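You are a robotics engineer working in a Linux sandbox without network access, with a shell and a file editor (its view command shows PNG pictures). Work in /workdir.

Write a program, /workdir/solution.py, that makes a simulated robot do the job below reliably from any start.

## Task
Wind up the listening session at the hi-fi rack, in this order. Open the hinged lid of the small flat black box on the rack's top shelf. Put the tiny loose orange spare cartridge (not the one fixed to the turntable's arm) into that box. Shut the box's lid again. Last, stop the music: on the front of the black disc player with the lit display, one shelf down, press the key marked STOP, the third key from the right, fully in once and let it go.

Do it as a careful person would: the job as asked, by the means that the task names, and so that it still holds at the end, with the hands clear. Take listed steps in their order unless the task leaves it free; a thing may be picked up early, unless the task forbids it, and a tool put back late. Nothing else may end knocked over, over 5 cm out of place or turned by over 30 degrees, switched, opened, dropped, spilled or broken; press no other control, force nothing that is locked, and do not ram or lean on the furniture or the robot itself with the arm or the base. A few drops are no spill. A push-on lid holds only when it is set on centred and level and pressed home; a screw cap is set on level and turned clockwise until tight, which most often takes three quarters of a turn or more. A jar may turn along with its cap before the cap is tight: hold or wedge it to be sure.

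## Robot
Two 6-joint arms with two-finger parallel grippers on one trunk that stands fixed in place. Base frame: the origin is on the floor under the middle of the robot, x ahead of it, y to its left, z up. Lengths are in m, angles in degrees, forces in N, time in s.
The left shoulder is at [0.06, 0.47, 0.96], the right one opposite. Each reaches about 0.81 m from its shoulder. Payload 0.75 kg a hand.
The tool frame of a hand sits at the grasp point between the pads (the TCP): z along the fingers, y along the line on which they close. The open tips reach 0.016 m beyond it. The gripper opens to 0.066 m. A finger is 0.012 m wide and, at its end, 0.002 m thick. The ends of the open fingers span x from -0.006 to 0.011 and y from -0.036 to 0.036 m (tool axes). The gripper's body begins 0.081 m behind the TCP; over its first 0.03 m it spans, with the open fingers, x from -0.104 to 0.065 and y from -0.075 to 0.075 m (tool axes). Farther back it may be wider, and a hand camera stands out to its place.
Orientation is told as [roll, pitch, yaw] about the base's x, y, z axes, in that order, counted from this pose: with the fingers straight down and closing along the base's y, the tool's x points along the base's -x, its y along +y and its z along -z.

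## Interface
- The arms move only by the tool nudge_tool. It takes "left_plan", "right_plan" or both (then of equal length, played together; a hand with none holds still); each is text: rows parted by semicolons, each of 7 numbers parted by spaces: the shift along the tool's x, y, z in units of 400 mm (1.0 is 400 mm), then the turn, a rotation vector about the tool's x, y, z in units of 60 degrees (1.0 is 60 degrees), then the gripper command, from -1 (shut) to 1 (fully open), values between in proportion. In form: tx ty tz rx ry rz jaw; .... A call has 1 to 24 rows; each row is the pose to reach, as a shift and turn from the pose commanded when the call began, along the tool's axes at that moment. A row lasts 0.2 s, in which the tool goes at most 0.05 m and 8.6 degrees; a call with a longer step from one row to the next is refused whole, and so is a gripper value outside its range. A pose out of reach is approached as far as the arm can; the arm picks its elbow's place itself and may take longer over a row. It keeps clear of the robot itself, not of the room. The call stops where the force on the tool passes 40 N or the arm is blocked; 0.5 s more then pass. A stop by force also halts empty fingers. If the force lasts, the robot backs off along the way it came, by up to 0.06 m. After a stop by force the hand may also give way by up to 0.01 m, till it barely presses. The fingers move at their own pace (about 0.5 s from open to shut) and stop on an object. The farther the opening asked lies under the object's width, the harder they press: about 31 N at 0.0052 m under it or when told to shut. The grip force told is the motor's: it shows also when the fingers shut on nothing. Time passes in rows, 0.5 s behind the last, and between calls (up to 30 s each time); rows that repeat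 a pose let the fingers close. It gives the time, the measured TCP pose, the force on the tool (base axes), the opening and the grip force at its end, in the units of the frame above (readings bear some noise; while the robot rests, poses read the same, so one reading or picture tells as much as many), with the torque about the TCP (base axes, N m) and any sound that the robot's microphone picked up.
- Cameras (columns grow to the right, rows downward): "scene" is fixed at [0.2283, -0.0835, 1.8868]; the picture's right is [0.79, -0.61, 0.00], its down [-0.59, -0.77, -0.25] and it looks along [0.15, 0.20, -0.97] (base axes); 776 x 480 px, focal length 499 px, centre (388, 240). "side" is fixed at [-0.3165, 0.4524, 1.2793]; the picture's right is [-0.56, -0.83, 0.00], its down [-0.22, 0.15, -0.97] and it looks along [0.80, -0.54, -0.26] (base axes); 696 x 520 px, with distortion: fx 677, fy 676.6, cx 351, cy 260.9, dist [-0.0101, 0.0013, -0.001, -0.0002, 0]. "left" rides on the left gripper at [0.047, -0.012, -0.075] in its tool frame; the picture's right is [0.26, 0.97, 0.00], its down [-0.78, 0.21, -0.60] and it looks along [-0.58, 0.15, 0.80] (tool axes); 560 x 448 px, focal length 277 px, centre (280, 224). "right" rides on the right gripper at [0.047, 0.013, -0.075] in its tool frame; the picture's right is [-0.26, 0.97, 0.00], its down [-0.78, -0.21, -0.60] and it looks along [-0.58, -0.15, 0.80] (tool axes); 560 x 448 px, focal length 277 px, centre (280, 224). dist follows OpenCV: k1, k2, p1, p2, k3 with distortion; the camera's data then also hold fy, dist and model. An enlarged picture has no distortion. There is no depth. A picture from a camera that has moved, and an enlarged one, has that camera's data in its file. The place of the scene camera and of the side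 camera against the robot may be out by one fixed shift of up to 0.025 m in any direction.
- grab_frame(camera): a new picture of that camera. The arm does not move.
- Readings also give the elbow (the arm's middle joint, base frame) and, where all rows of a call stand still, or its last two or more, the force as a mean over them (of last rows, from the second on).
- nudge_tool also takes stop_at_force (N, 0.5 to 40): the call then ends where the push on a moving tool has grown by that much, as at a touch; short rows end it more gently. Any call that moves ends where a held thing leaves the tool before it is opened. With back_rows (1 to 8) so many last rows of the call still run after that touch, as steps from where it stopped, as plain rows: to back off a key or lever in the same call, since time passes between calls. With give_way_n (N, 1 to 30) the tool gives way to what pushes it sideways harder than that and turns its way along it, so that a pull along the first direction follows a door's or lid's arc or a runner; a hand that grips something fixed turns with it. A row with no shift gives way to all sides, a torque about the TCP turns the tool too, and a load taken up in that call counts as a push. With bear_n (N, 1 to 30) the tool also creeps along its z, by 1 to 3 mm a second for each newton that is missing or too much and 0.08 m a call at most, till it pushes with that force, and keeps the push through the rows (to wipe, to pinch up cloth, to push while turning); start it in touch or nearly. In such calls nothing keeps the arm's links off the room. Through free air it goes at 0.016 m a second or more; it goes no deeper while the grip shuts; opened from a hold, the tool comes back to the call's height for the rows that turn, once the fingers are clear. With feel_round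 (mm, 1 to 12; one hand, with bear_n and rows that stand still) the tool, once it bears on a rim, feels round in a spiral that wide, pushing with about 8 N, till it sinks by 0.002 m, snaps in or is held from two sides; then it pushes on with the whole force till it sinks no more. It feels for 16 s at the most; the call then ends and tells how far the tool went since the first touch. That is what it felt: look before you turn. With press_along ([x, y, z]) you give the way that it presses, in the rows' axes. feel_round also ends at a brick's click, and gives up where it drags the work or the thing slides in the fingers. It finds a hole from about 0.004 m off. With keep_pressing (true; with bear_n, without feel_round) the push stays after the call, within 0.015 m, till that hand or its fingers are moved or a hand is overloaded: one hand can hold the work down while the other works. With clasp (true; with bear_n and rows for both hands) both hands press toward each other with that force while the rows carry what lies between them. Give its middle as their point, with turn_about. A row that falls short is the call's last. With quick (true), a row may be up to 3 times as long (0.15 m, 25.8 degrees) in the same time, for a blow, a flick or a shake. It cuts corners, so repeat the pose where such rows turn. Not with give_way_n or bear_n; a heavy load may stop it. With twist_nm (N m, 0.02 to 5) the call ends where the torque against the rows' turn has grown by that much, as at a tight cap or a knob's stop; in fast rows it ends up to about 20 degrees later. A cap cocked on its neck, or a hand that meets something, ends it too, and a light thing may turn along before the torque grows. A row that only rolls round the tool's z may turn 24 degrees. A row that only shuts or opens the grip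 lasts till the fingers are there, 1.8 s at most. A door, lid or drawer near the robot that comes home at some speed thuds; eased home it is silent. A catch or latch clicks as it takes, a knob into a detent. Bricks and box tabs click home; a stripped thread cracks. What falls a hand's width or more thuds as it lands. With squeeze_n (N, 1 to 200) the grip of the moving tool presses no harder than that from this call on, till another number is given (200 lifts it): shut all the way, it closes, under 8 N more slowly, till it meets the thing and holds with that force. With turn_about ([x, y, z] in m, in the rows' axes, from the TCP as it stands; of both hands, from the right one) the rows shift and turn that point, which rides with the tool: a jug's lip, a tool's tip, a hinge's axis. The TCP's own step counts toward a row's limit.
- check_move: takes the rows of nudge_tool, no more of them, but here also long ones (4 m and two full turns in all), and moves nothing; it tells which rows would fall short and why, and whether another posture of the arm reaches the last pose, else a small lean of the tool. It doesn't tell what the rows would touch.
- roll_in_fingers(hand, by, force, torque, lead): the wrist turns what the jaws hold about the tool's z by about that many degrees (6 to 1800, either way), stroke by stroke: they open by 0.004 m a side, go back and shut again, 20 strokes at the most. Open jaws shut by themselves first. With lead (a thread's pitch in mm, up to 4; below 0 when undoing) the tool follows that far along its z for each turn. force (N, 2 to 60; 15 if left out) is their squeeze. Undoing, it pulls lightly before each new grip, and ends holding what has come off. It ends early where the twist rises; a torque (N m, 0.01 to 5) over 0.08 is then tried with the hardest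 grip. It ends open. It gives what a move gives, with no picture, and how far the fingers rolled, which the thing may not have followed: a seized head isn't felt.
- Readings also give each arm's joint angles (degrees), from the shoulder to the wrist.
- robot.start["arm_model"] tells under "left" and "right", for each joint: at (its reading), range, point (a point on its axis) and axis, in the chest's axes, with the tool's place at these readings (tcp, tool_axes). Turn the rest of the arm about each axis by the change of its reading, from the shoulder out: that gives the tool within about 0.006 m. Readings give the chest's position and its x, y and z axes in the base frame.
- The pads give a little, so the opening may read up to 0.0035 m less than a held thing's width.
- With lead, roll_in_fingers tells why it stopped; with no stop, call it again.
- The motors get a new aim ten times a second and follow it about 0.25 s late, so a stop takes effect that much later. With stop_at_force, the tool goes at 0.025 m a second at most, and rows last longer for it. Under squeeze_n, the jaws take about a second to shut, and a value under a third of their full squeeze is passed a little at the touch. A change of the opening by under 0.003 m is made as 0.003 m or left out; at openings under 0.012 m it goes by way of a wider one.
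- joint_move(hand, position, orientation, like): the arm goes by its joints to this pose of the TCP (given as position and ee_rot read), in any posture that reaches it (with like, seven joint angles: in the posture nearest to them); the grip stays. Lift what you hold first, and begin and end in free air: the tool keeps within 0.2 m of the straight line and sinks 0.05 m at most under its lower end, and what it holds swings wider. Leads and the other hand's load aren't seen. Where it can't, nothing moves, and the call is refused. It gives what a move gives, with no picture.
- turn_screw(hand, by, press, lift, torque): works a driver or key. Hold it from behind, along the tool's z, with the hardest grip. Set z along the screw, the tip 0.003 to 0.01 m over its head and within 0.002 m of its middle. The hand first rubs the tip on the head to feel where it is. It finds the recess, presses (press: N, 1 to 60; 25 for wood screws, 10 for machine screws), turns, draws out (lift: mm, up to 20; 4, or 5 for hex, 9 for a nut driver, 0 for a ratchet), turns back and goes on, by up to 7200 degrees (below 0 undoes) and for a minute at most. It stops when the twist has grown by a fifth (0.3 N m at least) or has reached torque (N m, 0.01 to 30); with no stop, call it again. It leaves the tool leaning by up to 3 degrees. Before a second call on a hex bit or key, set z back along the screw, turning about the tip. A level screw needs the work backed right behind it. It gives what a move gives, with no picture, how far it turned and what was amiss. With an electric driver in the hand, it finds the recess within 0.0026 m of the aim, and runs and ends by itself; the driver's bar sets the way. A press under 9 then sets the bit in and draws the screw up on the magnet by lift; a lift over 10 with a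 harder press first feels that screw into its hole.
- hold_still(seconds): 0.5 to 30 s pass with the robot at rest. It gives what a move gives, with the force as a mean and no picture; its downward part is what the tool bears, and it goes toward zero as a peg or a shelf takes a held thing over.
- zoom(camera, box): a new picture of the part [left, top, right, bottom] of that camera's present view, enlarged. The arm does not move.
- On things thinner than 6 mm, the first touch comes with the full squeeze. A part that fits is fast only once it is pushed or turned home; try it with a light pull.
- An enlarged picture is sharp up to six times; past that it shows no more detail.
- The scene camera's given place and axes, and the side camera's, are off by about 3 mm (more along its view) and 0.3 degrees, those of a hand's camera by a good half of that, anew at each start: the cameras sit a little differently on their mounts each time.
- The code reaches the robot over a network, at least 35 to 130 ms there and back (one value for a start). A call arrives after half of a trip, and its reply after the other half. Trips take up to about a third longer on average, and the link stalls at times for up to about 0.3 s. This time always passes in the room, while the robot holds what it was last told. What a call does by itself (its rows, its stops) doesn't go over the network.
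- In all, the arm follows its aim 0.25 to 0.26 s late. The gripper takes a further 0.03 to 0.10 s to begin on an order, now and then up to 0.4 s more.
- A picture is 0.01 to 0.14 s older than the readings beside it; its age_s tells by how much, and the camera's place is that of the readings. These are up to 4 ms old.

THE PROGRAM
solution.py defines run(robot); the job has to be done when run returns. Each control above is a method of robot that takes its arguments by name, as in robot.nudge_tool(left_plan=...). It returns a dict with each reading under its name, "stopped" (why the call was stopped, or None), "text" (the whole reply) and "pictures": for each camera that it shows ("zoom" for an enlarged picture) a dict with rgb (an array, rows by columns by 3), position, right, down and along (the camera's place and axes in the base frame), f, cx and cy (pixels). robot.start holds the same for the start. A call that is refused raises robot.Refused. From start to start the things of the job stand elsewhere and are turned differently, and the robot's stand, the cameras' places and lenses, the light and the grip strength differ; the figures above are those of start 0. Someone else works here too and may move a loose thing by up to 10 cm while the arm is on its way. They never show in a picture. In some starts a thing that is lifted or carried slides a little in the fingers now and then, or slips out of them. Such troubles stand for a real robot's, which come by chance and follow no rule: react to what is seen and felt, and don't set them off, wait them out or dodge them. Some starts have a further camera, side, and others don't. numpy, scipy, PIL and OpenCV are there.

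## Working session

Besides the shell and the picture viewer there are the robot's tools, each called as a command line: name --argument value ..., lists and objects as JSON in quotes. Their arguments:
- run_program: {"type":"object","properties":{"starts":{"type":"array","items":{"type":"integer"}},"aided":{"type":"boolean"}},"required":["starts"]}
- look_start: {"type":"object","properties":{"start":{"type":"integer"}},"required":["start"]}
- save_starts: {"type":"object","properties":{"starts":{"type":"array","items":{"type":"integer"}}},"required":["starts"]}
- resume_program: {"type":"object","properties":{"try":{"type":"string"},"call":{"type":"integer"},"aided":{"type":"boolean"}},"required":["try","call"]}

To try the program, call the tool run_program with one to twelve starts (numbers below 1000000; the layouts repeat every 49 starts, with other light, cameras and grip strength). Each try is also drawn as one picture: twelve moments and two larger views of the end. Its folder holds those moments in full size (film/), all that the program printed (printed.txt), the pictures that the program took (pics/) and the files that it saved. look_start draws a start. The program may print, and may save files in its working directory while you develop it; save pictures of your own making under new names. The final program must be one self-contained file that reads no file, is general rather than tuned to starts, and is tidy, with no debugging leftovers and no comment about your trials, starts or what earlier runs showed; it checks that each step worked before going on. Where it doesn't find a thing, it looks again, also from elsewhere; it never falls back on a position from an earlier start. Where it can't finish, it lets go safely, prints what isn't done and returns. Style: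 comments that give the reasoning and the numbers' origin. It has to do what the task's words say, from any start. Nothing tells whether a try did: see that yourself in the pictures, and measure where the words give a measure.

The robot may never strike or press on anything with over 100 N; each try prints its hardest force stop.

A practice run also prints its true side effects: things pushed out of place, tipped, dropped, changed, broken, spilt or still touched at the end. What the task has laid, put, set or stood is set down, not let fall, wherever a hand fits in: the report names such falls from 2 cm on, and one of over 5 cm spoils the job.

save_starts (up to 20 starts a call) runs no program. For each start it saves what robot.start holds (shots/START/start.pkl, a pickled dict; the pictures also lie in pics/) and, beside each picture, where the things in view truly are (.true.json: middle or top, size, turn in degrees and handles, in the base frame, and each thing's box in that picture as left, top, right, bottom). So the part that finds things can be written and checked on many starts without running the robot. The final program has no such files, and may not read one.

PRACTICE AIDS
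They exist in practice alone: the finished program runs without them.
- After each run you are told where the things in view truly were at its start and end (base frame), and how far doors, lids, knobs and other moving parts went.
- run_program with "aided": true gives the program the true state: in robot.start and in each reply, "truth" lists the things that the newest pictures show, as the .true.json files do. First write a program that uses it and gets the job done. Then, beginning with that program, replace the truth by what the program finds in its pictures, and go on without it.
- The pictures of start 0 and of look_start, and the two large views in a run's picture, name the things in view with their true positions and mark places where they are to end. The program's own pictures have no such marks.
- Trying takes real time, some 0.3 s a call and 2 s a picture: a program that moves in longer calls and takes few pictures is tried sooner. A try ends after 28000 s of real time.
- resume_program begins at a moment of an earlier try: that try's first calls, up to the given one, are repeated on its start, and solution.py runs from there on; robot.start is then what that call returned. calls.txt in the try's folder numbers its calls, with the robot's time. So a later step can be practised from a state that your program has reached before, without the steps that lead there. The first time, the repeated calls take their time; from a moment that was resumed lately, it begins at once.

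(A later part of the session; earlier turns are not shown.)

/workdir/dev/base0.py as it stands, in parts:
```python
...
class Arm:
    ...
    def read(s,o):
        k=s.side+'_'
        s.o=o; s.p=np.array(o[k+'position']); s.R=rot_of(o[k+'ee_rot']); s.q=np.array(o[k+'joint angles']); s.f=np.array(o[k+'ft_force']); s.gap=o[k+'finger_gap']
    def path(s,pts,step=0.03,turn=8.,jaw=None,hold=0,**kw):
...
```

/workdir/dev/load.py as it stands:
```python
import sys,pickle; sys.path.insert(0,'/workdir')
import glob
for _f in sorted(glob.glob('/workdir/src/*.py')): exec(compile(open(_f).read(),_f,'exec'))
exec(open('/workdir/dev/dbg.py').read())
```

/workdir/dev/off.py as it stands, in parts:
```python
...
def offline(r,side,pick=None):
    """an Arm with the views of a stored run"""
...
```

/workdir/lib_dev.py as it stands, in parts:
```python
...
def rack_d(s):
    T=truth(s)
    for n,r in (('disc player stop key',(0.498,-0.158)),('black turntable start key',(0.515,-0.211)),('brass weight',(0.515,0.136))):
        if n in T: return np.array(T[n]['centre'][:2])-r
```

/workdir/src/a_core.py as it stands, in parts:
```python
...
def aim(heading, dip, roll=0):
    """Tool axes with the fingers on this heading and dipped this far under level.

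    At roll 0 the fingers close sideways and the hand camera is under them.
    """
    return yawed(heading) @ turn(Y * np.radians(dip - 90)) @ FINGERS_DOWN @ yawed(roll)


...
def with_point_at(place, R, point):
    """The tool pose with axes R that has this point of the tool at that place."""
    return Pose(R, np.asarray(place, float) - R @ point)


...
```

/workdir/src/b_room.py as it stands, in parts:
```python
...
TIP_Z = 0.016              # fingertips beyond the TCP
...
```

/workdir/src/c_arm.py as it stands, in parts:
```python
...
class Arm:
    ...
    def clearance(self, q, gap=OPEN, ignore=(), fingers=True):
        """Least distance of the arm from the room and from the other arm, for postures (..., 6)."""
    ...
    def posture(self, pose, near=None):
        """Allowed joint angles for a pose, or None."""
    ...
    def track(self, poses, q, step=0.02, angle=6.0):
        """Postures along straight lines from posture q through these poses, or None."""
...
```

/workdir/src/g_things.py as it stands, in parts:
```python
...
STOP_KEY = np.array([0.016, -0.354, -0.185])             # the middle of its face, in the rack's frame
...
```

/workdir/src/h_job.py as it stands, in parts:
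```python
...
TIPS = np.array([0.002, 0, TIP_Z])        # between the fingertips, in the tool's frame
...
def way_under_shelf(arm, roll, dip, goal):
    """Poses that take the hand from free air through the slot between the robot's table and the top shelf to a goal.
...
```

```bash
cd /workdir && sed -n 418,560p src/h_job.py; cat dev/e21.py; cat dev/off.py | head -60
```

```text
        """The hand's axes on the key, the corner of the fingertips that leads, and the poses from free air up to it."""
        arm, options = self.right, []
        for roll in (90, -90):
            for dip in range(25, 62, 3):
                R = aim(0, dip, roll)
                lead = np.array([TIPS[0], -0.002 * np.sign(roll) * -1, TIP_Z])
                lead[1] = 0.002 * np.sign(R[0, 1])
                q = arm.posture(with_point_at(STOP_KEY - 0.01 * X, R, lead))
                if q is not None and arm.track([with_point_at(STOP_KEY + 0.03 * X, R, lead)], q) is not None:
                    options.append((min(arm.clearance(q, fingers=False), 0.022) - 1e-4 * dip, roll, dip, R, lead))
        for _, roll, dip, R, lead in sorted(options, key=lambda option: -option[0])[:6]:
            way = way_under_shelf(arm, roll, dip, with_point_at(STOP_KEY - 0.016 * X, R, lead))
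            q = arm.posture(way[0])
            path = None if q is None else arm.track(way, q)
            if path is not None and arm.clearance(path, 0).min() > -0.002:
                return R, lead, way
        raise Failed("the STOP key is out of reach")

    def thread(self, way):
        for first in range(0, len(way), 6):
            self.right.slide(way[first:first + 6], step=0.008, angle=4)

    def seek_key(self, pose):
        arm = self.right
        arm.set_jaw(0.022)
        key = find_stop_key(arm.look())
        arm.set_jaw(0)
        if key is None:
            return STOP_KEY
            raise Failed("the STOP key isn't seen")
        return key


def way_under_shelf(arm, roll, dip, goal):
    """Poses that take the hand from free air through the slot between the robot's table and the top shelf to a goal.

    The slot can be narrower than the rails are long, so they go through one end at a time. This is the
    roomiest way on a grid of the hand's x, z and dip, in the plane where the slot is widest.
    """
    pitch, rails, dips = 0.002, np.array([0, 0, -0.095]), np.arange(dip - 9, 116, 3)
    xs, zs = np.arange(-0.40, 0.12, pitch), np.arange(-0.34, 0.34, pitch)
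    plane = np.stack(np.meshgrid(xs, [SHELF_MIDDLE], zs, indexing="ij"), -1)[:, 0]
    distance, room = np.float32(room_distance(plane + arm.origin, arm.origin)), []
    for angle in dips:
        outline = np.zeros((141, 141), np.uint8)
        for part in HAND_PARTS + [SHUT_FINGERS]:
            side_view = ((part - rails) @ aim(0, angle, roll).T)[:, [2, 0]]
            cv2.polylines(outline, [cv2.convexHull(np.int32(np.round(side_view / pitch + 70)))], True, 1)
        room.append(cv2.erode(distance, outline)[70:-70, 70:-70])
    cost = (np.clip(room, -0.005, 0.03) + 0.006) ** -2
    nodes = np.arange(cost.size).reshape(cost.shape)
    a, b = (np.concatenate([np.delete(nodes, end, axis).ravel() for axis in range(3)]) for end in (0, -1))
    graph = coo_matrix((cost.flat[a] + cost.flat[b], (a, b)), shape=(cost.size, cost.size))
    x, _, z = goal @ rails
    end = nodes[3, np.abs(xs[70:] - x).argmin(), np.abs(zs[70:] - z).argmin()]
    total, before = dijkstra(graph, directed=False, indices=end, return_predecessors=True)
    path = [min(nodes[:, :, -1].ravel(), key=total.__getitem__)]
    while path[-1] != end:
        path.append(before[path[-1]])
    i, j, k = np.unravel_index(np.pad(path, 3, "edge"), cost.shape)
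    steps = [np.convolve(values, np.ones(7) / 7, "valid")[::4] for values in (dips[i], xs[70 + j], zs[70 + k])]
    way = [with_point_at([x, SHELF_MIDDLE, z], aim(0, angle, roll), rails) for angle, x, z in zip(*steps)]
    return way + [Pose(goal.R, [goal.p[0], SHELF_MIDDLE, goal.p[2]]), goal]


CARTRIDGE_LOOKS = {
    "left": [(-0.10, -0.10, 0.20, -30, 70), (-0.08, 0.05, 0.22, -10, 72), (-0.09, -0.20, 0.12, -30, 50),
             (-0.10, -0.04, 0.10, -10, 45)],
    "right": [(-0.09, -0.30, 0.23, 30, 65), (-0.08, -0.45, 0.22, 0, 72), (-0.09, -0.25, 0.10, 25, 45),
              (-0.10, -0.40, 0.10, 0, 45)]}


def over(grip):
    """Where the hand comes from and goes to: back along the fingers and a little up."""
    return grip.shifted(0.018 * Z - 0.025 * grip.R[:, 2])


def passable(arm, q, poses, gap):
    """Postures from q through these poses, if nothing but the shelf under the fingers comes near; else None."""
    path = arm.track(poses, q)
    if path is None or arm.clearance(path, gap, ["shelf"]).min() < 0.004:
        return None
    return path if arm.clearance(path, fingers=False).min() > 0.007 else None


def grips(arm, cartridge):
    """Ways to take the cartridge, best first: heading, dip and the posture on it.

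    Steeper than some 50 degrees the back of the hand meets the cover. The closing fingers
    turn the cartridge straight, so they need not be quite square to it.
    """
    square = (cartridge.yaw + 45) % 90 - 45
    options = [(abs(miss) + 0.7 * abs(dip - 45) + 0.1 * abs(side + miss), side + miss, dip)
               for side in (square - 90, square, square + 90) for miss in range(-24, 25, 8)
               for dip in (27, 36, 45, 52) if abs(side + miss) < 55]
    for _, heading, dip in sorted(options):
        grip = tips_at([*cartridge.p[:2], GRIP_Z], heading, dip)
        q = arm.posture(grip)
        if q is not None and passable(arm, q, [grip, over(grip)], 0.05) is not None:
            yield heading, dip, q


def find_way(arm, q, angles, stations, dead_ends):
    """Poses through stations (a place of the fingertips, and its choice of heading and dip), or None.

    The hand turns as little as it can. A station without a choice keeps the angles.
    """
    if not stations:
        return []
    place, choices = stations[0]
    for choice in sorted([angles] if choices is None else choices, key=lambda c: np.hypot(*np.subtract(c, angles))):
        pose = tips_at(place, *choice)
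        if (len(stations), choice) in dead_ends or arm.posture(pose, q) is None:
            continue
        path = passable(arm, q, [pose], 0.03)
        if path is not None:
            rest = find_way(arm, path[-1], choice, stations[1:], dead_ends)
            if rest is not None:
                return [pose] + rest
            dead_ends.add((len(stations), choice))
    return None


def holds_cartridge(view, box):
    """Whether something orange lies between the box's walls, under its rim."""
    places = [box.inv() @ view.on_plane(blob.mean(0), WALL + CARTRIDGE[2] / 2) for blob in orange_blobs(view)]
    return any(abs(x) < BOX_LONG / 2 - WALL and abs(y) < BOX_WIDE / 2 - WALL for x, y, _ in places)


def run(robot):
    job = Job(robot)
    steps = [("look round", job.look_round), ("open the lid", job.open_lid),
             ("put the cartridge into the box", job.stow_cartridge), ("shut the lid", job.shut_lid),
             ("put the box back", job.put_box_back), ("press STOP", job.press_stop)]
    for i, (_, step) in enumerate(steps):
        try:
            step()
        except (Failed, robot.Refused) as trouble:
            print(f"Stopped, as {trouble}. Not done: {'; '.join(name for name, _ in steps[i:])}.")
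            return
    print("Done.")
exec(open('/workdir/dev/off.py').read())
A=offline('019_start3','right',pick=[]); A.joints=np.radians([-3.5,-30,91,0,110,0]); J=Job.__new__(Job); J.right=A; ims=[]
for dx,dy in eval(sys.argv[1]):
    A.origin=np.array([.478+dx,.194+dy,.886]); t=time.time()
    try: R,lead,way=J.plan_to_key()
    except Failed as e: print(dx,dy,e); continue
    q=A.posture(way[0]); path=A.track(way,q); c=A.clearance(path,0)
    print(dx,dy,'dip %d'%np.degrees(np.arcsin(-R[2,2])),'bracket y %d'%-R[1,0],len(way),'room %.1f'%(c.min()*1000),'q',np.degrees(path.min(0)).round(),np.degrees(path.max(0)).round(),'%.1fs'%(time.time()-t),flush=True)
    xs,zs=np.arange(-.36,.1,.001),np.arange(.36,-.26,-.001); G=np.stack(np.meshgrid(xs,[-.24],zs,indexing='ij'),-1)[:,0]
    im=np.repeat(np.uint8((room_distance(G+A.origin,A.origin).T>0)*155+100)[...,None],3,2)
    for n,P in enumerate(way[::5]+way[-1:]):
        for part in [HAND_PARTS[0],HAND_PARTS[-1],SHUT_FINGERS]:
            U=P@part; cv2.polylines(im,[cv2.convexHull(np.int32(np.c_[(U[:,0]+.36)*1000,(.36-U[:,2])*1000]))],True,[(200,0,0),(0,150,0),(0,0,200)][n%3])
    ims.append(im)
cv2.imwrite('pics/m.png',np.hstack(ims))
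exec(open('/workdir/dev/load.py').read())
import time,types
def offline(r,side,pick=None):
    """an Arm with the views of a stored run"""
    S=pickle.load(open(f'/workdir/runs/{r}/shots.pkl','rb')); A=Arm.__new__(Arm); A.kin=Kinematics(S[0],side); A.side=side
    A.offset=np.zeros(6); A.origin=S[0].get('origin',true_origin(S[0])); A.true=A.origin.copy(); A.views=[]; A.start=S[0]; A.other=None; A.obstacles=[]
    O=[o for o in S[1:] if o['side']==side]
    for i,o in enumerate(O):
        if pick is not None and i not in pick: continue
        A.joints=o['joints']; A.read=A.kin.pose(A.joints); A.gap=o.get('gap',.066)
        v=View(o['pictures'][side],A); v.o=o; A.views.append(v)
    return A
def true_box(o,origin):
    b=tr(o,'stylus box'); return b and Pose(yawed(b['yaw']+90),np.array(b['centre'])-[0,0,.013]-origin)
def pic(v): return np.ascontiguousarray((255*(v.rgb[...,::-1]/255.)**.6).astype(np.uint8))
```

```bash
cd /workdir && cat src/d_view.py src/e_survey.py src/f_box.py src/g_things.py
```

```text
# ---------------------------------------------------------------- pictures

class View:
    """A picture with its camera; that of a hand camera is placed in the rack's frame."""

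    def __init__(self, picture, arm=None):
        self.rgb = picture["rgb"]
        self.log = np.log(self.rgb.astype(np.float32) + 12)    # evens out light and shade on black
        self.f, self.centre = picture["f"], np.array([picture["cx"], picture["cy"]])
        axes = nearest_rotation(np.array([picture["right"], picture["down"], picture["along"]]).T)
        self.camera = Pose(axes, picture["position"])
        self.free = np.ones(self.rgb.shape[:2], np.uint8)
        if arm:
            self.joints = arm.joints
            self.mount = arm.read.inv() @ self.camera
            for side in (-1, 1):
                rail = [[x, side * y, -0.066] for x in (-0.03, 0.014) for y in (arm.gap / 2, 0.075)]
                outline = self.pixels(arm.read @ np.vstack([finger_points(side, arm.gap), rail]))
                cv2.fillConvexPoly(self.free, cv2.convexHull(np.clip(outline, -5e3, 5e3).astype(np.int32)), 0)
            self.free = cv2.erode(self.free, np.ones((9, 9), np.uint8))
            self.camera = arm.pose @ self.mount
            self.lines = self.segments()

    def pixels(self, points):
        local = self.camera.inv() @ points
        return self.centre + self.f * local[..., :2] / np.maximum(local[..., 2:], 1e-3)

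    def local_rays(self, pixels):
        pixels = np.asarray(pixels, float)
        rays = np.concatenate([(pixels - self.centre) / self.f, np.ones(pixels.shape[:-1] + (1,))], -1)
        return rays / np.linalg.norm(rays, axis=-1, keepdims=True)

    def on_plane(self, pixels, value, axis=2):
        """Where the rays of these pixels meet the plane on which that coordinate has this value."""
        rays = self.local_rays(pixels) @ self.camera.R.T
        return self.camera.p + rays * (value - self.camera.p[axis]) / rays[..., axis:axis + 1]

    def sample(self, image, pixels):
        at = (np.asarray(pixels) - 0.5).astype(np.float32)
        return cv2.remap(image, at[..., 0], at[..., 1], cv2.INTER_LINEAR, borderMode=cv2.BORDER_REPLICATE)

    def shows(self, pixels):
        """Which of these pixels lie in the picture and not behind a finger."""
        at = np.clip(np.floor(pixels), -1, self.free.shape[::-1]).astype(int) + 1
        return np.pad(self.free, 1)[at[..., 1], at[..., 0]] > 0

    def segments(self):
        """Straight edges of 25 px or more, as the rays of their two ends in the camera's frame."""
        grey = (255 * (cv2.cvtColor(self.rgb, cv2.COLOR_RGB2GRAY) / 255) ** 0.5).astype(np.uint8)
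        found = cv2.createLineSegmentDetector(cv2.LSD_REFINE_STD, 0.8, 0.7, 0.8).detect(grey)[0]
        ends = np.zeros((0, 2, 2)) if found is None else found.reshape(-1, 2, 2) + 0.6
        along = ends[:, :1] + np.linspace(0, 1, 7)[:, None] * (ends[:, 1:] - ends[:, :1])
        long = np.linalg.norm(ends[:, 1] - ends[:, 0], axis=1) >= 25
        return self.local_rays(ends[long & (self.shows(along).mean(1) > 0.8)])


# ---------------------------------------------------------------- calibrating an arm against the room
# The joints read some degrees off, which puts the fingers centimetres off. Nearly all straight
# edges in the room run along x, y or z, so the offsets are those that make them do so in the pictures.

OFFSET_SPREAD = np.radians([1, 0.6, 0.6, 2.5, 2.5, 4])    # how far each joint tends to be off

# Edges of the turntable: the axis that it runs along, then the other two coordinates.
RACK_EDGES = [(0, 0, 0.080), (0, 0, 0.033), (0, -0.0075, COVER_Z), (0, -0.472, COVER_Z),
              (1, 0, 0.080), (1, 0.0015, 0.033), (1, 0.0105, COVER_Z), (1, 0.0395, 0.008)]


def slant(lines):
    """Angle of each line (the rays of its two ends) from each axis, how well it shows, and the line's length."""
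    middle = lines.sum(1) / np.linalg.norm(lines.sum(1), axis=1, keepdims=True)
    half = (lines[:, 1] - lines[:, 0]) / 2
    normals, length = np.cross(middle[:, None], np.eye(3)), np.linalg.norm(half, axis=1)
    clear = np.linalg.norm(normals, axis=2)    # small where the axis points at the camera
    return (normals @ half[:, :, None])[..., 0] / (clear * length[:, None]), clear, length


def calibrate(arm, reach):
    """Fit the joint offsets to all of the arm's pictures, then seek the rack within reach of its place."""
    views = arm.views
    owner = np.concatenate([np.full(len(view.lines), i) for i, view in enumerate(views)])
    in_tool = np.concatenate([view.lines @ view.mount.R.T for view in views])
    joints, each = np.array([view.joints for view in views]), np.arange(len(owner))

    def lines(offset):
        return in_tool @ np.swapaxes(arm.kin.chain(joints + offset)[0], 1, 2)[owner]

    for tolerance in np.repeat(np.radians([4, 2, 1, 0.5, 0.3]), 3):
        angles, clear, length = slant(lines(arm.offset))
        axis = (np.abs(angles) + (clear < 0.25)).argmin(1)
        spread = np.hypot(tolerance, 0.25 / views[0].f / length)    # a line's ends are good to 0.25 px
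        miss = np.abs(angles[each, axis]) / spread
        weight = 0.8 / spread / (1 + (miss / 1.5) ** 2)
        arm.offset = least_squares(lambda x: np.r_[slant(lines(x))[0][each, axis] * weight, x / OFFSET_SPREAD],
                                   arm.offset, x_scale=OFFSET_SPREAD, max_nfev=3).x

    # Each line votes for the shifts of the rack that lay one of the turntable's edges on it.
    eyes = np.array([(arm.pose_at(view.joints + arm.offset) @ view.mount).p for view in views])[owner]
    rays = lines(arm.offset).sum(1)
    across, up = np.arange(-reach, reach, 0.0005), np.arange(-0.01, 0.01, 0.0005)
    votes = np.zeros((2, len(across), len(up))) - 0.2 * (across[:, None] / reach) ** 2    # in doubt, stay
    for along, place, height in RACK_EDGES:
        other, use = 1 - along, (axis == along) & (miss < 2)
        flat = rays[use] / np.hypot(rays[use, other], rays[use, 2])[:, None]
        du, dz = place - eyes[use, other], height - eyes[use, 2]
        depth = du * flat[:, other] + dz * flat[:, 2]
        met = eyes[use, along] + depth * flat[:, along]
        on_it = (depth > 0) & (np.abs(met - (0.2, -0.24)[along]) < 0.25)
        off = (du + across[:, None, None]) * flat[:, 2] - (dz + up[:, None]) * flat[:, other]
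        votes[other] += np.exp(-0.5 * (off / 0.001) ** 2) @ (np.minimum(length[use], 0.2) * on_it)
    level = votes.max(1).sum(0).argmax()
    arm.origin = arm.origin + [*across[votes[:, :, level].argmax(1)], up[level]]
    for view in views:
        view.camera = arm.pose_at(view.joints + arm.offset) @ view.mount
    return votes[:, :, level].max(1).min()


def find_rack(view):
    """Rough origin of the rack from the scene camera, by the yellow label on the black record."""
    label = np.array([0.219, -0.187, 0.110])    # in the rack's frame; it is 0.1 m across
    x, y = np.meshgrid(np.arange(0.2, 1.1, 0.004), np.arange(-0.5, 0.5, 0.004))
    pixels = view.pixels(np.stack([x, y, 0 * x + SHELF_Z + label[2]], -1))
    red, green, blue = np.moveaxis(view.sample(view.log, pixels), -1, 0)
    u, v = np.mgrid[-25:26, -25:26] * 0.004
    radius, sector = np.hypot(u, v), np.floor(np.arctan2(u, v) / np.pi * 4) % 8

    def yellow_over(part):
        return cv2.filter2D(np.minimum(red, green) * 1.5 - blue, -1, np.float32(part) / part.sum())

    ring = np.sort([yellow_over((radius > 0.058) & (radius < 0.1) & (sector == i)) for i in range(8)], 0)
    _, score, _, (column, row) = cv2.minMaxLoc(yellow_over(radius < 0.045) - ring[-2])
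    if score < 0.7:    # the label scores 0.9 or more, patches of floor 0.55 at most
        return None
    return np.array([x[row, column] - label[0], y[row, column] - label[1], SHELF_Z])


# ---------------------------------------------------------------- finding the box
# The box's frame has its origin under the middle of its floor and x toward the hinge.

BOX_LONG, BOX_WIDE, RIM_Z, LID_Z = 0.120, 0.074, 0.026, 0.034
WALL = 0.004        # thickness of its walls and floor
LID_LONG = 0.122    # it stands 2 mm over the front wall
HINGE = np.array([BOX_LONG / 2, 0, RIM_Z])


def bitmap(text):
    return np.array([np.unpackbits(np.frombuffer(bytes.fromhex(row), np.uint8)) for row in text.split()], np.float32)


# "spare stylus" as printed on the middle of the lid, 0.5 mm a pixel. It reads toward the hinge.
LABEL = bitmap("""
    00000000000000000000000c000000 00000000000000000000000c000000 0000000000000000000c000c000000
    0000000100000000000c000c000000 07f1ff0fe1f8fc007f3fc0ec60c3f0 0e39e39c71f9c700e39ce0cc60c638
    0c01c19c31c18300c19c60cc60ce18 0e01c18031c38300e01c718c60ce00 0f81c183f1838300781c318c60c780
    03f1c18ff183ff803f1c318c60c3f0 0079c19c31830000079c1b0c60c078 0019c19831838000019c1b0c60c018
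    0819c19831838000c19c1f0c61c018 0c19e3987981c700c19c0e0c61ce18 0ff1ff1fddc0fe007f0f0e0c7fc7f8
    01c1cc071c8038001e060c041c03e0 0001c0000000000000000c00000000 0001c0000000000000001c00000000
    0001c0000000000000007800000000 0001c0000000000000007000000000""")


def blur(image, sigma):
    return cv2.GaussianBlur(image, (0, 0), sigma)


def flat_patch(view, frame, width, height, pitch):
    """The picture as seen square onto the xy plane of a frame, and where it is shown."""
    u, v = np.meshgrid(np.arange(width) - (width - 1) / 2, (height - 1) / 2 - np.arange(height))
    pixels = view.pixels(frame @ (np.stack([u, v, 0 * u], -1) * pitch))
    return view.sample(view.log[..., :2].mean(-1), pixels), view.shows(pixels)


def fit_print(view, pattern, frame, pitch):
    """Match a printed pattern that lies about at this frame; gives the correlation and the better frame."""
    pattern = np.pad(pattern, 12)
    height, width = pattern.shape
    image, shown = flat_patch(view, frame, width + 60, height + 36, pitch)
    if shown[18:-18, 30:-30].mean() < 0.7:
        return 0, frame
    soft = max(0.8, 0.6 * np.linalg.norm(frame.p - view.camera.p) / view.f / pitch)    # the camera's own blur
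    warp = np.float32([[1, 0, 30], [0, 1, 18]])
    try:
        for sigma in (3, 1.5, 0.5):
            score, warp = cv2.findTransformECC(blur(pattern, np.hypot(sigma, soft)), blur(image, sigma), warp,
                                               cv2.MOTION_AFFINE, (3, 40, 1e-4), shown.astype(np.uint8), 1)
    except cv2.error:
        return 0, frame
    if not 0.7 < np.linalg.det(warp[:, :2]) < 1.5:
        return 0, frame
    u, v = warp @ [(width - 1) / 2, (height - 1) / 2, 1] - [(width + 59) / 2, (height + 35) / 2]
    angle = np.degrees(np.arctan2(-warp[1, 0], warp[0, 0]))
    return score, frame @ Pose(yawed(angle), [u * pitch, -v * pitch, 0])


def find_box(view, near, radius):
    """The shut box by its label, within a radius of a place; None if it isn't seen."""
    plane, size = Pose(np.eye(3), [*near[:2], LID_Z]), int(2000 * radius) + 84
    image, shown = flat_patch(view, plane, size, size, 0.001)
    image = cv2.morphologyEx(blur(image, 1), cv2.MORPH_TOPHAT, np.ones((15, 15), np.uint8)) * shown
    label = blur(cv2.resize(np.pad(LABEL, ((74, 74), (24, 24))), (84, 84), interpolation=cv2.INTER_AREA), 1.3)
    window = np.pad(np.ones((32, 76), np.float32), ((26, 26), (4, 4)))
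    guesses = []
    for angle in range(0, 180, 6):    # this blurred, it looks the same from both ends
        spin = cv2.getRotationMatrix2D((41.5, 41.5), angle, 1)
        pattern, mask = (cv2.warpAffine(part, spin, (84, 84)) for part in (label, window))
        pattern = (pattern - (pattern * mask).sum() / mask.sum()) * mask
        match, total, squares = (cv2.matchTemplate(a, b, cv2.TM_CCORR)
                                 for a, b in ((image, pattern), (image, mask), (image * image, mask)))
        match /= np.sqrt(np.maximum(squares - total ** 2 / mask.sum(), 0) + mask.sum() * 1e-4)
        _, score, _, (u, v) = cv2.minMaxLoc(match)
        guesses.append((score, angle, np.array([u - size / 2 + 42, size / 2 - 42 - v, 0]) * 0.001))
    fits = [fit_print(view, LABEL, plane @ Pose(yawed(angle + end), place), 0.0005)
            for _, angle, place in sorted(guesses, key=lambda guess: -guess[0])[:5] for end in (0, 180)]
    score, frame = max(fits, key=lambda fit: fit[0])
    return frame.shifted(-LID_Z * Z) if score > 0.75 else None


def lid_frame(angle):
    """The lid in the box's frame, opened by this angle; its origin is on the hinge."""
    return Pose(turn(Y * np.radians(angle)), HINGE)


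def outline(corners, pitch=0.008):
    """Points along a chain of straight edges, and the direction of the edge at each."""
    points, ways = [], []
    for a, b in zip(np.array(corners[:-1]), np.array(corners[1:])):
        count = int(np.linalg.norm(b - a) / pitch)
        points += list(a + (b - a) * ((np.arange(count) + 0.5) / count)[:, None])
        ways += [(b - a) / np.linalg.norm(b - a)] * count
    return np.array([points, ways])


def three_sides(back, front, half, z):
    return outline([(back, half, z), (front, half, z), (front, -half, z), (back, -half, z)])


RIM_EDGES = np.hstack([three_sides(BOX_LONG / 2, inset - BOX_LONG / 2, BOX_WIDE / 2 - inset, RIM_Z)
                       for inset in (0, WALL)])
LID_EDGES = [three_sides(-0.03, -LID_LONG, BOX_WIDE / 2, z) for z in (0, LID_Z - RIM_Z)]


def edge_fit(view, edges, R, p, sigma):
    """How well these edges lie on edges of the picture, from -1 to 1, for each pose (R[i], p[i])."""
    grey = blur(view.log.mean(-1), sigma)
    slope = np.dstack(np.gradient(grey)[::-1]) * sigma
    points, ways = (part @ np.swapaxes(R, -1, -2) for part in edges)
    points = points + p[:, None]
    pixels = view.pixels(points)
    along = view.pixels(points + 0.001 * ways) - pixels
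    along /= np.linalg.norm(along, axis=-1, keepdims=True)
    slope = np.vstack([view.sample(slope, pixels[i:i + 30000]) for i in range(0, len(p), 30000)])
    whole, lengthwise = (slope ** 2).sum(-1), (slope * along).sum(-1) ** 2
    fit = (whole - 3 * lengthwise) / (whole + 0.02 ** 2)    # steps under some 5 % in brightness count little
    return (np.maximum(fit, -0.5) * view.shows(pixels)).mean(1)


def find_open_box(view, near, reach):
    """The open box by its rim, within this reach along x of a pose; None if it isn't seen."""
    best = np.array([*near.p[:2], near.yaw])
    for spans, steps, sigma in (((reach, 0.02, 12), (0.002, 0.002, 3), 1.5), ((0.002, 0.002, 2), (5e-4, 5e-4, 0.5), 1)):
        grid = np.meshgrid(*[np.arange(-span, span + step / 2, step) for span, step in zip(spans, steps)])
        tried = best + np.stack(grid, -1).reshape(-1, 3)
        R = Rotation.from_euler("z", tried[:, 2:], degrees=True).as_matrix()
        fit = edge_fit(view, RIM_EDGES, R, tried * [1, 1, 0], sigma)
        best = tried[fit.argmax()]
    view.fit = fit.max()
    return Pose(yawed(best[2]), best * [1, 1, 0]) if fit.max() > 0.3 else None


def lid_angle(view, box):
    """How far the lid of this box stands open, by the face of it that the camera sees; 0 if nothing fits."""
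    angles = np.arange(6, 106.0)    # under 6 degrees its edges can't be told from the rim's
    lids = [box @ lid_frame(angle) for angle in angles]
    R, p = np.array([lid.R for lid in lids]), np.array([lid.p for lid in lids])
    inner, outer = (edge_fit(view, edges, R, p, 2) for edges in LID_EDGES)
    fit = np.where([(lid.inv() @ view.camera.p)[2] < 0.004 for lid in lids], inner, outer)
    view.lid = np.r_[np.zeros(6), fit]
    return angles[fit.argmax()] if fit.max() > 0.35 else 0


# ---------------------------------------------------------------- finding the cartridge

CARTRIDGE = np.array([0.024, 0.016, 0.015])    # its orange body; a gold stub adds 4 mm at one end
CORNERS = np.array([[x, y, z] for x in (-0.5, 0.5) for y in (-0.5, 0.5) for z in (-0.5, 0.5)])


def orange_blobs(view):
    """Outlines of the deep orange patches (red is about 4 times green), which wood and brass are not."""
    red, green, _ = np.moveaxis(blur(view.rgb.astype(np.float32), 0.7), -1, 0)
    orange = cv2.morphologyEx(red - 2.1 * green, cv2.MORPH_CLOSE, np.ones((3, 3), np.uint8))
    count, labels, stats, _ = cv2.connectedComponentsWithStats(np.uint8((orange > 15) & (orange > 0.15 * red)))
    for i in range(1, count):
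        if 25 < stats[i, cv2.CC_STAT_AREA] < 12000:
            rows, columns = np.nonzero((labels == i) & (orange > 0.4 * np.median(orange[labels == i])))
            yield cv2.convexHull(np.c_[columns, rows].astype(np.int32))[:, 0] + 0.5


def fit_cartridge(view, blob, floor):
    """The pose of a block on this floor whose silhouette is the blob, and the misfit (m)."""
    spokes = np.array([np.cos(np.arange(24) * np.pi / 12), np.sin(np.arange(24) * np.pi / 12)])
    extent = (blob @ spokes).max(0) + 0.2
    middle = view.on_plane((blob.min(0) + blob.max(0)) / 2, floor + CARTRIDGE[2] / 2)
    scale = np.linalg.norm(middle - view.camera.p) / view.f

    def misfit(x):    # edges are good to 1 px, the camera's height to 2 mm
        block = Pose(yawed(x[3]), middle + x[:3] * 0.001) @ (CORNERS * (CARTRIDGE - 0.001))    # less its rounding
        return np.r_[(view.pixels(block) @ spokes).max(0) - extent, x[2] / 2]

    fit = min((least_squares(misfit, [0, 0, 0, yaw], x_scale=[1, 1, 1, 5], loss="soft_l1", f_scale=0.7, max_nfev=20)
               for yaw in (0, 45, 90, 135)), key=lambda fit: fit.cost)
    return Pose(yawed(fit.x[3]), middle + fit.x[:3] * 0.001), np.abs(fit.fun).mean() * scale + abs(fit.x[2]) * 1e-4


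def find_cartridge(view, floor=0.0):
    """The cartridge where it lies in the open on the top shelf, or None.

    The one on the tone arm, the curtains and the floor drop out: their rays don't end on the bare shelf.
    """
    fits = []
    for blob in orange_blobs(view):
        x, y, _ = place = view.on_plane(blob.mean(0), floor + CARTRIDGE[2] / 2)
        ahead = (view.camera.inv() @ place)[2] > 0.03
        on_shelf = shelf_front(y) - 0.01 < x < 0.4 and SHELF_RIGHT < y < SHELF_LEFT + 0.02
        if ahead and on_shelf and (x < 0.03 or not -0.48 < y < 0) and view.shows(blob + 3 * np.sign(blob - blob.mean(0))).all():
            fits.append(fit_cartridge(view, blob, floor))
    pose, misfit = min(fits, key=lambda fit: fit[1], default=(None, 1))
    view.fits = fits
    return pose if misfit < 0.0013 else None


# ---------------------------------------------------------------- finding the key

PANEL = np.array([[0, 0, -1], [-1, 0, 0], [0, 1, 0]])    # axes of the player's front as one reads it
STOP_KEY = np.array([0.016, -0.354, -0.185])             # the middle of its face, in the rack's frame


def find_stop_key(view):
    """The middle of the STOP key's face, by the row of five keys that it is the middle one of; or None."""
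    row = np.zeros((24, 372), np.float32)    # 0.5 mm a pixel
    for middle, width in ((-77.3, 30), (-37.5, 26), (0, 26), (40.1, 24), (75.8, 24)):    # mm; PLAY to NEXT
        middle = round(186 + 2 * middle)
        row[:, middle - width:middle + width] = 1
        row[6:18, middle - width + 5:middle + width - 5] = 1.6    # its white word
    score, frame = max((fit_print(view, row, Pose(PANEL, STOP_KEY + shift * Y), 0.0005)
                        for shift in (0, -0.012, 0.012)), key=lambda fit: fit[0])
    view.fit = score
    return frame.p if score > 0.6 and np.linalg.norm(frame.p - STOP_KEY) < 0.018 else None    # half the keys' pitch
```

```bash
cd /workdir && cat dev/full.py dev/trace.py dev/dbg.py mk.sh tr.sh fk.sh; ls dev runs; cat dev/fake.py
```

```text
_run=run
def _wrap(name):
    f=getattr(Job,name)
    def g(J,*a,**k):
        t=_time.process_time(); log('>>',name,*[round(x,3) for x in a if isinstance(x,(int,float))]); r=f(J,*a,**k)
        log('<<',name,r if isinstance(r,(bool,np.bool_,float)) else '','box',J.box and (J.box.p*1000).round(),J.box and round(J.box.yaw),'lid',J.lid,'cart',J.cartridge and ((J.cartridge.p*1000).round(),round(J.cartridge.yaw)),'cpu %.1f'%(_time.process_time()-t)); return r
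    setattr(Job,name,g)
for _n in 'open_lid crack_lid raise_lid look_into_box shut_lid press_lid_home put_box_back seek_cartridge stow_cartridge pick carry press_stop hover_over_box plan_relay seek_box'.split(): _wrap(_n)
def run(robot):
    begin(robot)
    try: _run(robot)
    finally: dump()

import sys as _sys, time as _time
_LOG=open('trace.txt','w'); LAST={}; MOVES=[]
def log(*a): print(*a,file=_LOG,flush=True)
def true_state(A):
    o=A.reply; b=tr(o,'stylus box'); l=tr(o,'stylus box lid'); c=tr(o,'spare cartridge'); O=LAST.get('origin'); s=''
    if O is None: return s
    mm=lambda v:' '.join('%d'%x for x in np.round((np.array(v)-O)*1000))
    if b: s+='box %s y%d t%d'%(mm(b['centre']),wrap(b['yaw']+90),b['tilt'])
    if l: s+=' lid %.1f'%l['now']
    if c: s+=' | c %s y%d t%d'%(mm(c['centre']),c['yaw'],c['tilt'])
    return s
def _who():
    f=_sys._getframe(2)
    while f and not isinstance(f.f_locals.get('self'),Job) and f.f_code.co_name not in('run','probe'): f=f.f_back
    return '%s:%d'%(f.f_code.co_name[:12],f.f_lineno) if f else '?'
_send=Arm.send
def _tsend(A,rows,**k):
    j0=A.joints; c0=A.commanded; r=_send(A,rows,**k); P=A.pose; z=P.R[:,2]
    aims=[]; q=j0
    for row in [c0]+rows:
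        q2=A.kin.solve(row,q); q=q if q2 is None else q2; aims.append(q)
    MOVES.append((A.side,_who(),j0,np.array(aims),A.joints,r))
    log('%-16s %s n%-2d t%.0f tip %s h%d d%d g%d f %s | %s%s'%(_who(),A.side[0],len(rows),A.reply['clock'],' '.join('%d'%v for v in np.round(P@[0.002,0,TIP_Z]*1000)),np.degrees(np.arctan2(z[1],z[0])),np.degrees(np.arcsin(-z[2])),A.gap*1000,' '.join('%d'%v for v in A.reply[A.side+'_ft_force']),true_state(A),' STOP '+r[:70] if r else ''),' '.join(l for l in A.reply['text'].split('\n') if l and not l.startswith(('left_','right_','chest','clock','stopped','left joints','right joints')))[:160])
    return r
Arm.send=_tsend
_look=Arm.look
def _tlook(A):
    o=A.robot.grab_frame(camera=A.side); A.views.append(View(o['pictures'][A.side],A)); o=dict(o,side=A.side,joints=A.joints,gap=A.gap,who=_who(),offset=A.offset,origin=A.origin); A.views[-1].o=o; SHOTS.append(o)
    return A.views[-1]
Arm.look=_tlook
_cal=calibrate
def calibrate(A,reach):
    r=_cal(A,reach); log('CAL',A.side,len(A.views),np.degrees(A.offset).round(2),None if LAST.get('origin') is None else ((A.origin-LAST['origin'])*1000).round(1),r); return r
def begin(robot):
    SHOTS.append(dict(robot.start)); LAST['origin']=true_origin(robot.start)
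    if LAST['origin'] is None and robot.start.get('truth'): LAST['origin']=true_origin(robot.grab_frame(camera='right'))
    SHOTS[0]['origin']=LAST['origin']
def side_shot(robot,X,r=0.1,cam='side'):
    if cam not in robot.start['pictures']: return
    v=View(robot.start['pictures'][cam]); X=np.array(X)+LAST['origin']; u,w=v.pixels(X); k=v.f*r/np.linalg.norm(X-v.camera.p); H,W=v.rgb.shape[:2]
    b=[max(0,int(u-k*1.3)),max(0,int(w-k)),min(W,int(u+k*1.3)),min(H,int(w+k))]
    if b[2]-b[0]>20 and b[3]-b[1]>20: robot.zoom(camera=cam,box=b)
def dump(): pickle.dump(SHOTS,open('shots.pkl','wb')); pickle.dump(MOVES,open('moves.pkl','wb'))
def tbox(A):
    b=tr(A.reply,'stylus box'); return Pose(yawed(b['yaw']+90),np.r_[b['centre'][:2],SHELF_Z]-LAST['origin'])

import pickle
np.set_printoptions(precision=4,suppress=True,linewidth=160)
SHOTS=[]
def tr(o,name):
    for t in o.get('truth',[]):
        if t['name']==name: return t
def state(o):
    b=tr(o,'stylus box'); l=tr(o,'stylus box lid')
    return 'box %s yaw %s tilt %s lid %s'%(b and b['centre'],b and b['yaw'],b and b['tilt'],l and l['now'])
def true_origin(o):
    for n,r in (('brass weight',(0.515,0.136)),('disc player stop key',(0.498,-0.158)),('black turntable start key',(0.515,-0.211))):
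        if tr(o,n): return np.r_[np.array(tr(o,n)['centre'][:2])-r+[0.478,0.194],SHELF_Z]
def dump(): pickle.dump(SHOTS,open('shots.pkl','wb'))
#!/bin/bash
cd /workdir; cat src/*.py dev/dbg.py dev/trace.py "$@" > solution.py
#!/bin/bash
# tr.sh run [from regex] [to regex] [keep cartridge]
sed -E 's/(left|right) joints allow.*//; s/  +/ /g; s/ cart (None|\(array.*\)) cpu/ cpu/' /workdir/runs/$1/trace.txt | awk -v a="${2:-.}" -v b="${3:-ZZZZ}" '$0~a{p=1} p{print} p&&$0~b{exit}' | grep -v '^>>' | if [ -z "$4" ]; then sed -E 's/ \| c [-0-9 ]*y[-0-9]* t[0-9]+//'; else cat; fi | sed -E 's/^([a-z_]{1,9})[a-z_]*:/\1:/' | cut -c1-200
#!/bin/bash
# fk.sh starts... : kinematic dry run, two at a time
cd /workdir; export OMP_NUM_THREADS=1 OPENBLAS_NUM_THREADS=1
printf '%s\n' "$@" | xargs -P2 -I{} sh -c 'timeout 60 python3 dev/fake.py {} 2>&1 || echo {} timeout' | cut -c1-230
dev:
aid.py
an1.py
an10.py
an11.py
an12.py
an13.py
an14.py
an15.py
an16.py
an2.py
an3.py
an4.py
an5.py
an6.py
an7.py
an8.py
an9.py
base0.py
dbg.py
e1.py
e10.py
e11.py
e12.py
e13.py
e14.py
e15.py
e16.py
e17.py
e18.py
e19.py
e2.py
e20.py
e21.py
e3.py
e4.py
e5.py
e6.py
e7.py
e8.py
e9.py
fake.py
full.py
label.txt
label_hi.npy
load.py
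mont.py
off.py
p1.py
p2.py
p3.py
p4.py
p5.py
rect.py
trace.py
vis0.py

runs:
003_start0
004_start0
005_start4
006_start4
007_start4
008_start10
008_start16
008_start3
009_start2
010_start3
010_start4
011_start4
012_start8
013_start8
014_start8
015_start8
016_start8
017_start8
018_start8
019_start29
019_start3
020_start2
020_start5
020_start8
021_start2
021_start5
021_start8
022_start2
022_start5
023_start2
023_start5
024_start3
025_start3
025_start6
026_start6
027_start6
import sys; sys.path.insert(0,'/workdir')
import numpy as np, time
from lib_dev import start, truth
class Fake:
    """kinematic stand-in: goes exactly where it is told"""
    class Refused(Exception): pass
    def __init__(s,n,G):
        s.start=start(n); s.start['truth']=list(truth(n).values()); s.G=G; s.o={k:v for k,v in s.start.items() if k!='pictures'}; s.o['stopped']=None; s.K={a:G['Kinematics'](s.start,a) for a in('left','right')}; s.rows=0
    def put(s,side,P):
        G=s.G; K=s.K[side]; q=K.solve(P,np.radians(s.o[side+'_joint angles'])[K.used]); a=np.zeros(7); a[K.used]=np.degrees(q)
        s.o=dict(s.o); s.o.update({side+'_position':P.p,side+'_ee_rot':G['Rotation'].from_matrix(P.R@G['FINGERS_DOWN']).as_euler('xyz',degrees=True),side+'_joint angles':a})
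    def get(s,side): G=s.G; return G['Pose'](G['Rotation'].from_euler('xyz',s.o[side+'_ee_rot'],degrees=True).as_matrix()@G['FINGERS_DOWN'],s.o[side+'_position'])
    def joint_move(s,hand,position,orientation,like):
        G=s.G; s.put(hand,G['Pose'](G['Rotation'].from_euler('xyz',orientation,degrees=True).as_matrix()@G['FINGERS_DOWN'],position)); return s.o
    def nudge_tool(s,left_plan=None,right_plan=None,**kw):
        G=s.G; side='left' if left_plan else 'right'; P0=s.get(side)
        for r in (left_plan or right_plan).split(';'):
            r=np.array(r.split(),float); s.put(side,P0@G['Pose'](G['turn'](np.radians(r[3:6]*60)),r[:3]*.4)); s.rows+=1
        s.o[side+'_finger_gap']=(r[6]+1)*.033
        return s.o
    def grab_frame(s,camera): return dict(s.o,pictures=s.start['pictures'])
    def zoom(s,**k): return s.o
def setup(n,d=None,cart=None):
    import os; os.chdir('/tmp')
    G={}; exec(compile(open('/workdir/solution.py').read(),'solution.py','exec'),G); G['SAG']*=0; G['FRICTION']*=0; G['dump']=lambda:0
    from lib_dev import rack_d
    f=Fake(n,G); O0=np.r_[rack_d(n)+[.478,.194],.886]; O=O0 if d is None else np.r_[np.add(d,[.478,.194]),.886]; T=truth(n); b=T.get('stylus box'); c=T['spare cartridge']
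    P,yw=G['Pose'],G['yawed']; S={'lid':0,'cart':cart(G) if cart else P(yw(c['yaw']+90),np.array(c['centre'])-O0),'room':(1,''),'notes':[]}; J=G['Job']; A=G['Arm']
    G['calibrate']=lambda *a:1; G['find_rack']=lambda v:O; A.look=lambda A:S.update(A=A) or 1
    J.feel_height=lambda J:0
    init=J.__init__
    def i2(j,r): init(j,r); S['J']=j; j.right.views=[1]
    J.__init__=i2
    G['find_box']=lambda v,*a:S['J'].box or P(yw(b['yaw']+90),np.array(b['centre'])-O0-[0,0,.013])
    G['find_open_box']=lambda v,near,*a:near; G['lid_angle']=lambda v,b:92 if S['J'].lid==92 and S['A'].pose.p[2]>.08 else 12
    G['find_cartridge']=lambda v:S['cart']; G['holds_cartridge']=lambda *a:True; G['find_stop_key']=lambda v:G['STOP_KEY']
    sj=A.set_jaw
    def sj2(a,g,**k):
        r=sj(a,g,**k)
        if g==0: a.gap=.02; f.hold=True; z=a.pose.R[:,2]; S['notes'].append('%s h%d d%d'%(a.side[0],np.degrees(np.arctan2(z[1],z[0])),np.degrees(np.arcsin(-z[2]))+.5))
        elif getattr(f,'hold',0): f.hold=False; z=a.pose.R[:,2]; h=np.degrees(np.arctan2(z[1],z[0])); S['cart']=P(yw(h),a.pose@G['TIPS']); S['notes'].append('->y%.2f h%d'%(S['cart'].p[1],h))
        return r
    A.set_jaw=sj2
    fo=A.follow
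    def fo2(a,path,**k):
        c=a.clearance(np.array(path),fingers=False,ignore=['loose']).min() if a.origin.any() else 1
        if c<S['room'][0]: S['room']=(c,G['_who']())
        r=fo(a,path,**k)
        if getattr(f,'hold',0): a.gap=.02
        return r
    A.follow=fo2
    return G,f,S,O
if __name__=='__main__':
    for n in map(int,sys.argv[1:]):
        t=time.time(); G,f,S,O=setup(n); c=S['cart']; G['print']=lambda *a,**k:print(*a,**k) if k else S['notes'].append(a[0][:60])
        try: G['run'](f)
        except Exception as e:
            import traceback; print('   ',[(x.name,x.lineno) for x in traceback.extract_tb(e.__traceback__)][2:],repr(e))
        print(n,(O[:2]-[.478,.194]).round(2),'cart %.2f %d'%(c.p[1],c.yaw),'rows',f.rows,'room %d %s'%(S['room'][0]*1000,S['room'][1]),*S['notes'],'%.0fs'%(time.time()-t),flush=True)
```

```bash
cd /workdir && cat > dev/e22.py <<'EOF'
exec(open('/workdir/dev/off.py').read())
A=offline('019_start3','right',pick=[]); A.joints=np.radians([-3.5,-30,91,0,110,0])
print(np.degrees(A.kin.low).round(),np.degrees(A.kin.high).round())
for dx,dy in eval(sys.argv[1]):
    A.origin=np.array([.478+dx,.194+dy,.886]); print(dx,dy)
    for roll in (90,-90):
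        s=[]
        for dip in range(25,62,6):
            R=aim(0,dip,roll); lead=np.array([TIPS[0],0.002*np.sign(R[0,1]),TIP_Z]); q=A.posture(with_point_at(STOP_KEY-0.01*X,R,lead))
            s.append('%d:%s'%(dip,'-' if q is None else '%d%s'%(A.clearance(q,fingers=False)*1000,'' if A.track([with_point_at(STOP_KEY + 0.03 * X, R, lead)], q) is not None else 'x')))
            if dip==49 and q is not None: qq=q; RR=R; ll=lead
        print('  roll',roll,*s,np.degrees(qq).round())
        way=way_under_shelf(A,roll,49,with_point_at(STOP_KEY-0.016*X,RR,ll)); q=qq; out=[]
        for P in way[::-1]:
            p=A.track([P],q)
            z=P.R[:,2]
            if p is None: out.append('FAIL at %s dip %d from %s'%((P.p*1000).round(),np.degrees(np.arctan2(-z[2],z[0])),np.degrees(q).round())); break
            q=p[-1]; out.append('%d'%(A.clearance(p,0).min()*1000))
        print('    ',len(way),*out)
EOF
python3 dev/e22.py "[(-.1,.1),(.05,.05),(0,0)]"; python3 - <<'EOF'
import sys; sys.path.insert(0,'/workdir')
from lib_dev import rack_d
print([ (n,tuple(rack_d(n).round(2))) for n in range(30)])
EOF
```

```text
[-175. -104.    2. -175. -105. -175.] [175.  70. 178. 175. 126. 175.]
-0.1 0.1
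  roll 90 25:-35 31:-24 37:-7 43:6 49:15 55:13 61:0x [  66.   51.   93.  -69.   40. -147.]
     54 15 FAIL at [ -12. -240. -174.] dip 49 from [  67.   50.   94.  -69.   40. -146.]
  roll -90 25:-35 31:-24 37:-7 43:6 49:15 55:13 61:0 [ 66.  51.  92. -68.  40.  32.]
     54 15 FAIL at [ -12. -240. -174.] dip 49 from [ 67.  51.  93. -68.  41.  33.]
0.05 0.05
  roll 90 25:43 31:37 37:25 43:18 49:15x 55:- 61:0 [  47.   56.   81.  -68.   31. -166.]
     49 15 FAIL at [ -12. -240. -174.] dip 49 from [  48.   55.   82.  -69.   31. -165.]
  roll -90 25:46 31:37 37:25 43:18 49:15 55:13 61:0 [ 48.  56.  80. -67.  32.  13.]
     49 15 FAIL at [ -12. -240. -174.] dip 49 from [ 48.  55.  81. -68.  32.  14.]
0 0
  roll 90 25:43 31:37 37:25 43:18 49:15 55:13x 61:- [  48.   47.  101.  -88.   29. -142.]
     49 15 15 FAIL at [ -20. -240. -180.] dip 55 from [  57.   58.   75.  -61.   39. -166.]
  roll -90 25:46 31:37 37:25 43:18 49:15 55:13 61:0 [ 48.  48. 101. -87.  29.  37.]
     49 15 15 17 25 24 25 27 29 30 30 31 31 31 31 31 30 29 29 29 29 29 30 33 37 42 49 49 48 46 45 44 42 42 42 42 42 43 45 48 53 58 64 70 75 75 75 76 77 78
[(0, (np.float64(0.0), np.float64(0.0))), (1, (np.float64(0.0), np.float64(-0.05))), (2, (np.float64(-0.1), np.float64(-0.1))), (3, (np.float64(0.0), np.float64(0.05))), (4, (np.float64(0.0), np.float64(-0.05))), (5, (np.float64(-0.15), np.float64(0.05))), (6, (np.float64(0.05), np.float64(0.05))), (7, (np.float64(-0.1), np.float64(-0.1))), (8, (np.float64(0.0), np.float64(0.0))), (9, (np.float64(-0.05), np.float64(-0.05))), (10, (np.float64(0.0), np.float64(0.0))), (11, (np.float64(0.0), np.float64(0.0))), (12, (np.float64(0.0), np.float64(0.0))), (13, (np.float64(-0.05), np.float64(-0.05))), (14, (np.float64(0.0), np.float64(0.0))), (15, (np.float64(0.0), np.float64(0.05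))), (16, (np.float64(0.05), np.float64(0.05))), (17, (np.float64(0.0), np.float64(0.05))), (18, (np.float64(-0.15), np.float64(-0.05))), (19, (np.float64(-0.05), np.float64(0.0))), (20, (np.float64(-0.1), np.float64(0.1))), (21, (np.float64(-0.15), np.float64(-0.05))), (22, (np.float64(0.05), np.float64(0.0))), (23, (np.float64(-0.05), np.float64(-0.05))), (24, (np.float64(-0.05), np.float64(-0.15))), (25, (np.float64(0.05), np.float64(-0.05))), (26, (np.float64(-0.05), np.float64(0.05))), (27, (np.float64(0.05), np.float64(0.0))), (28, (np.float64(0.0), np.float64(-0.05))), (29, (np.float64(0.05), np.float64(-0.05)))]
```

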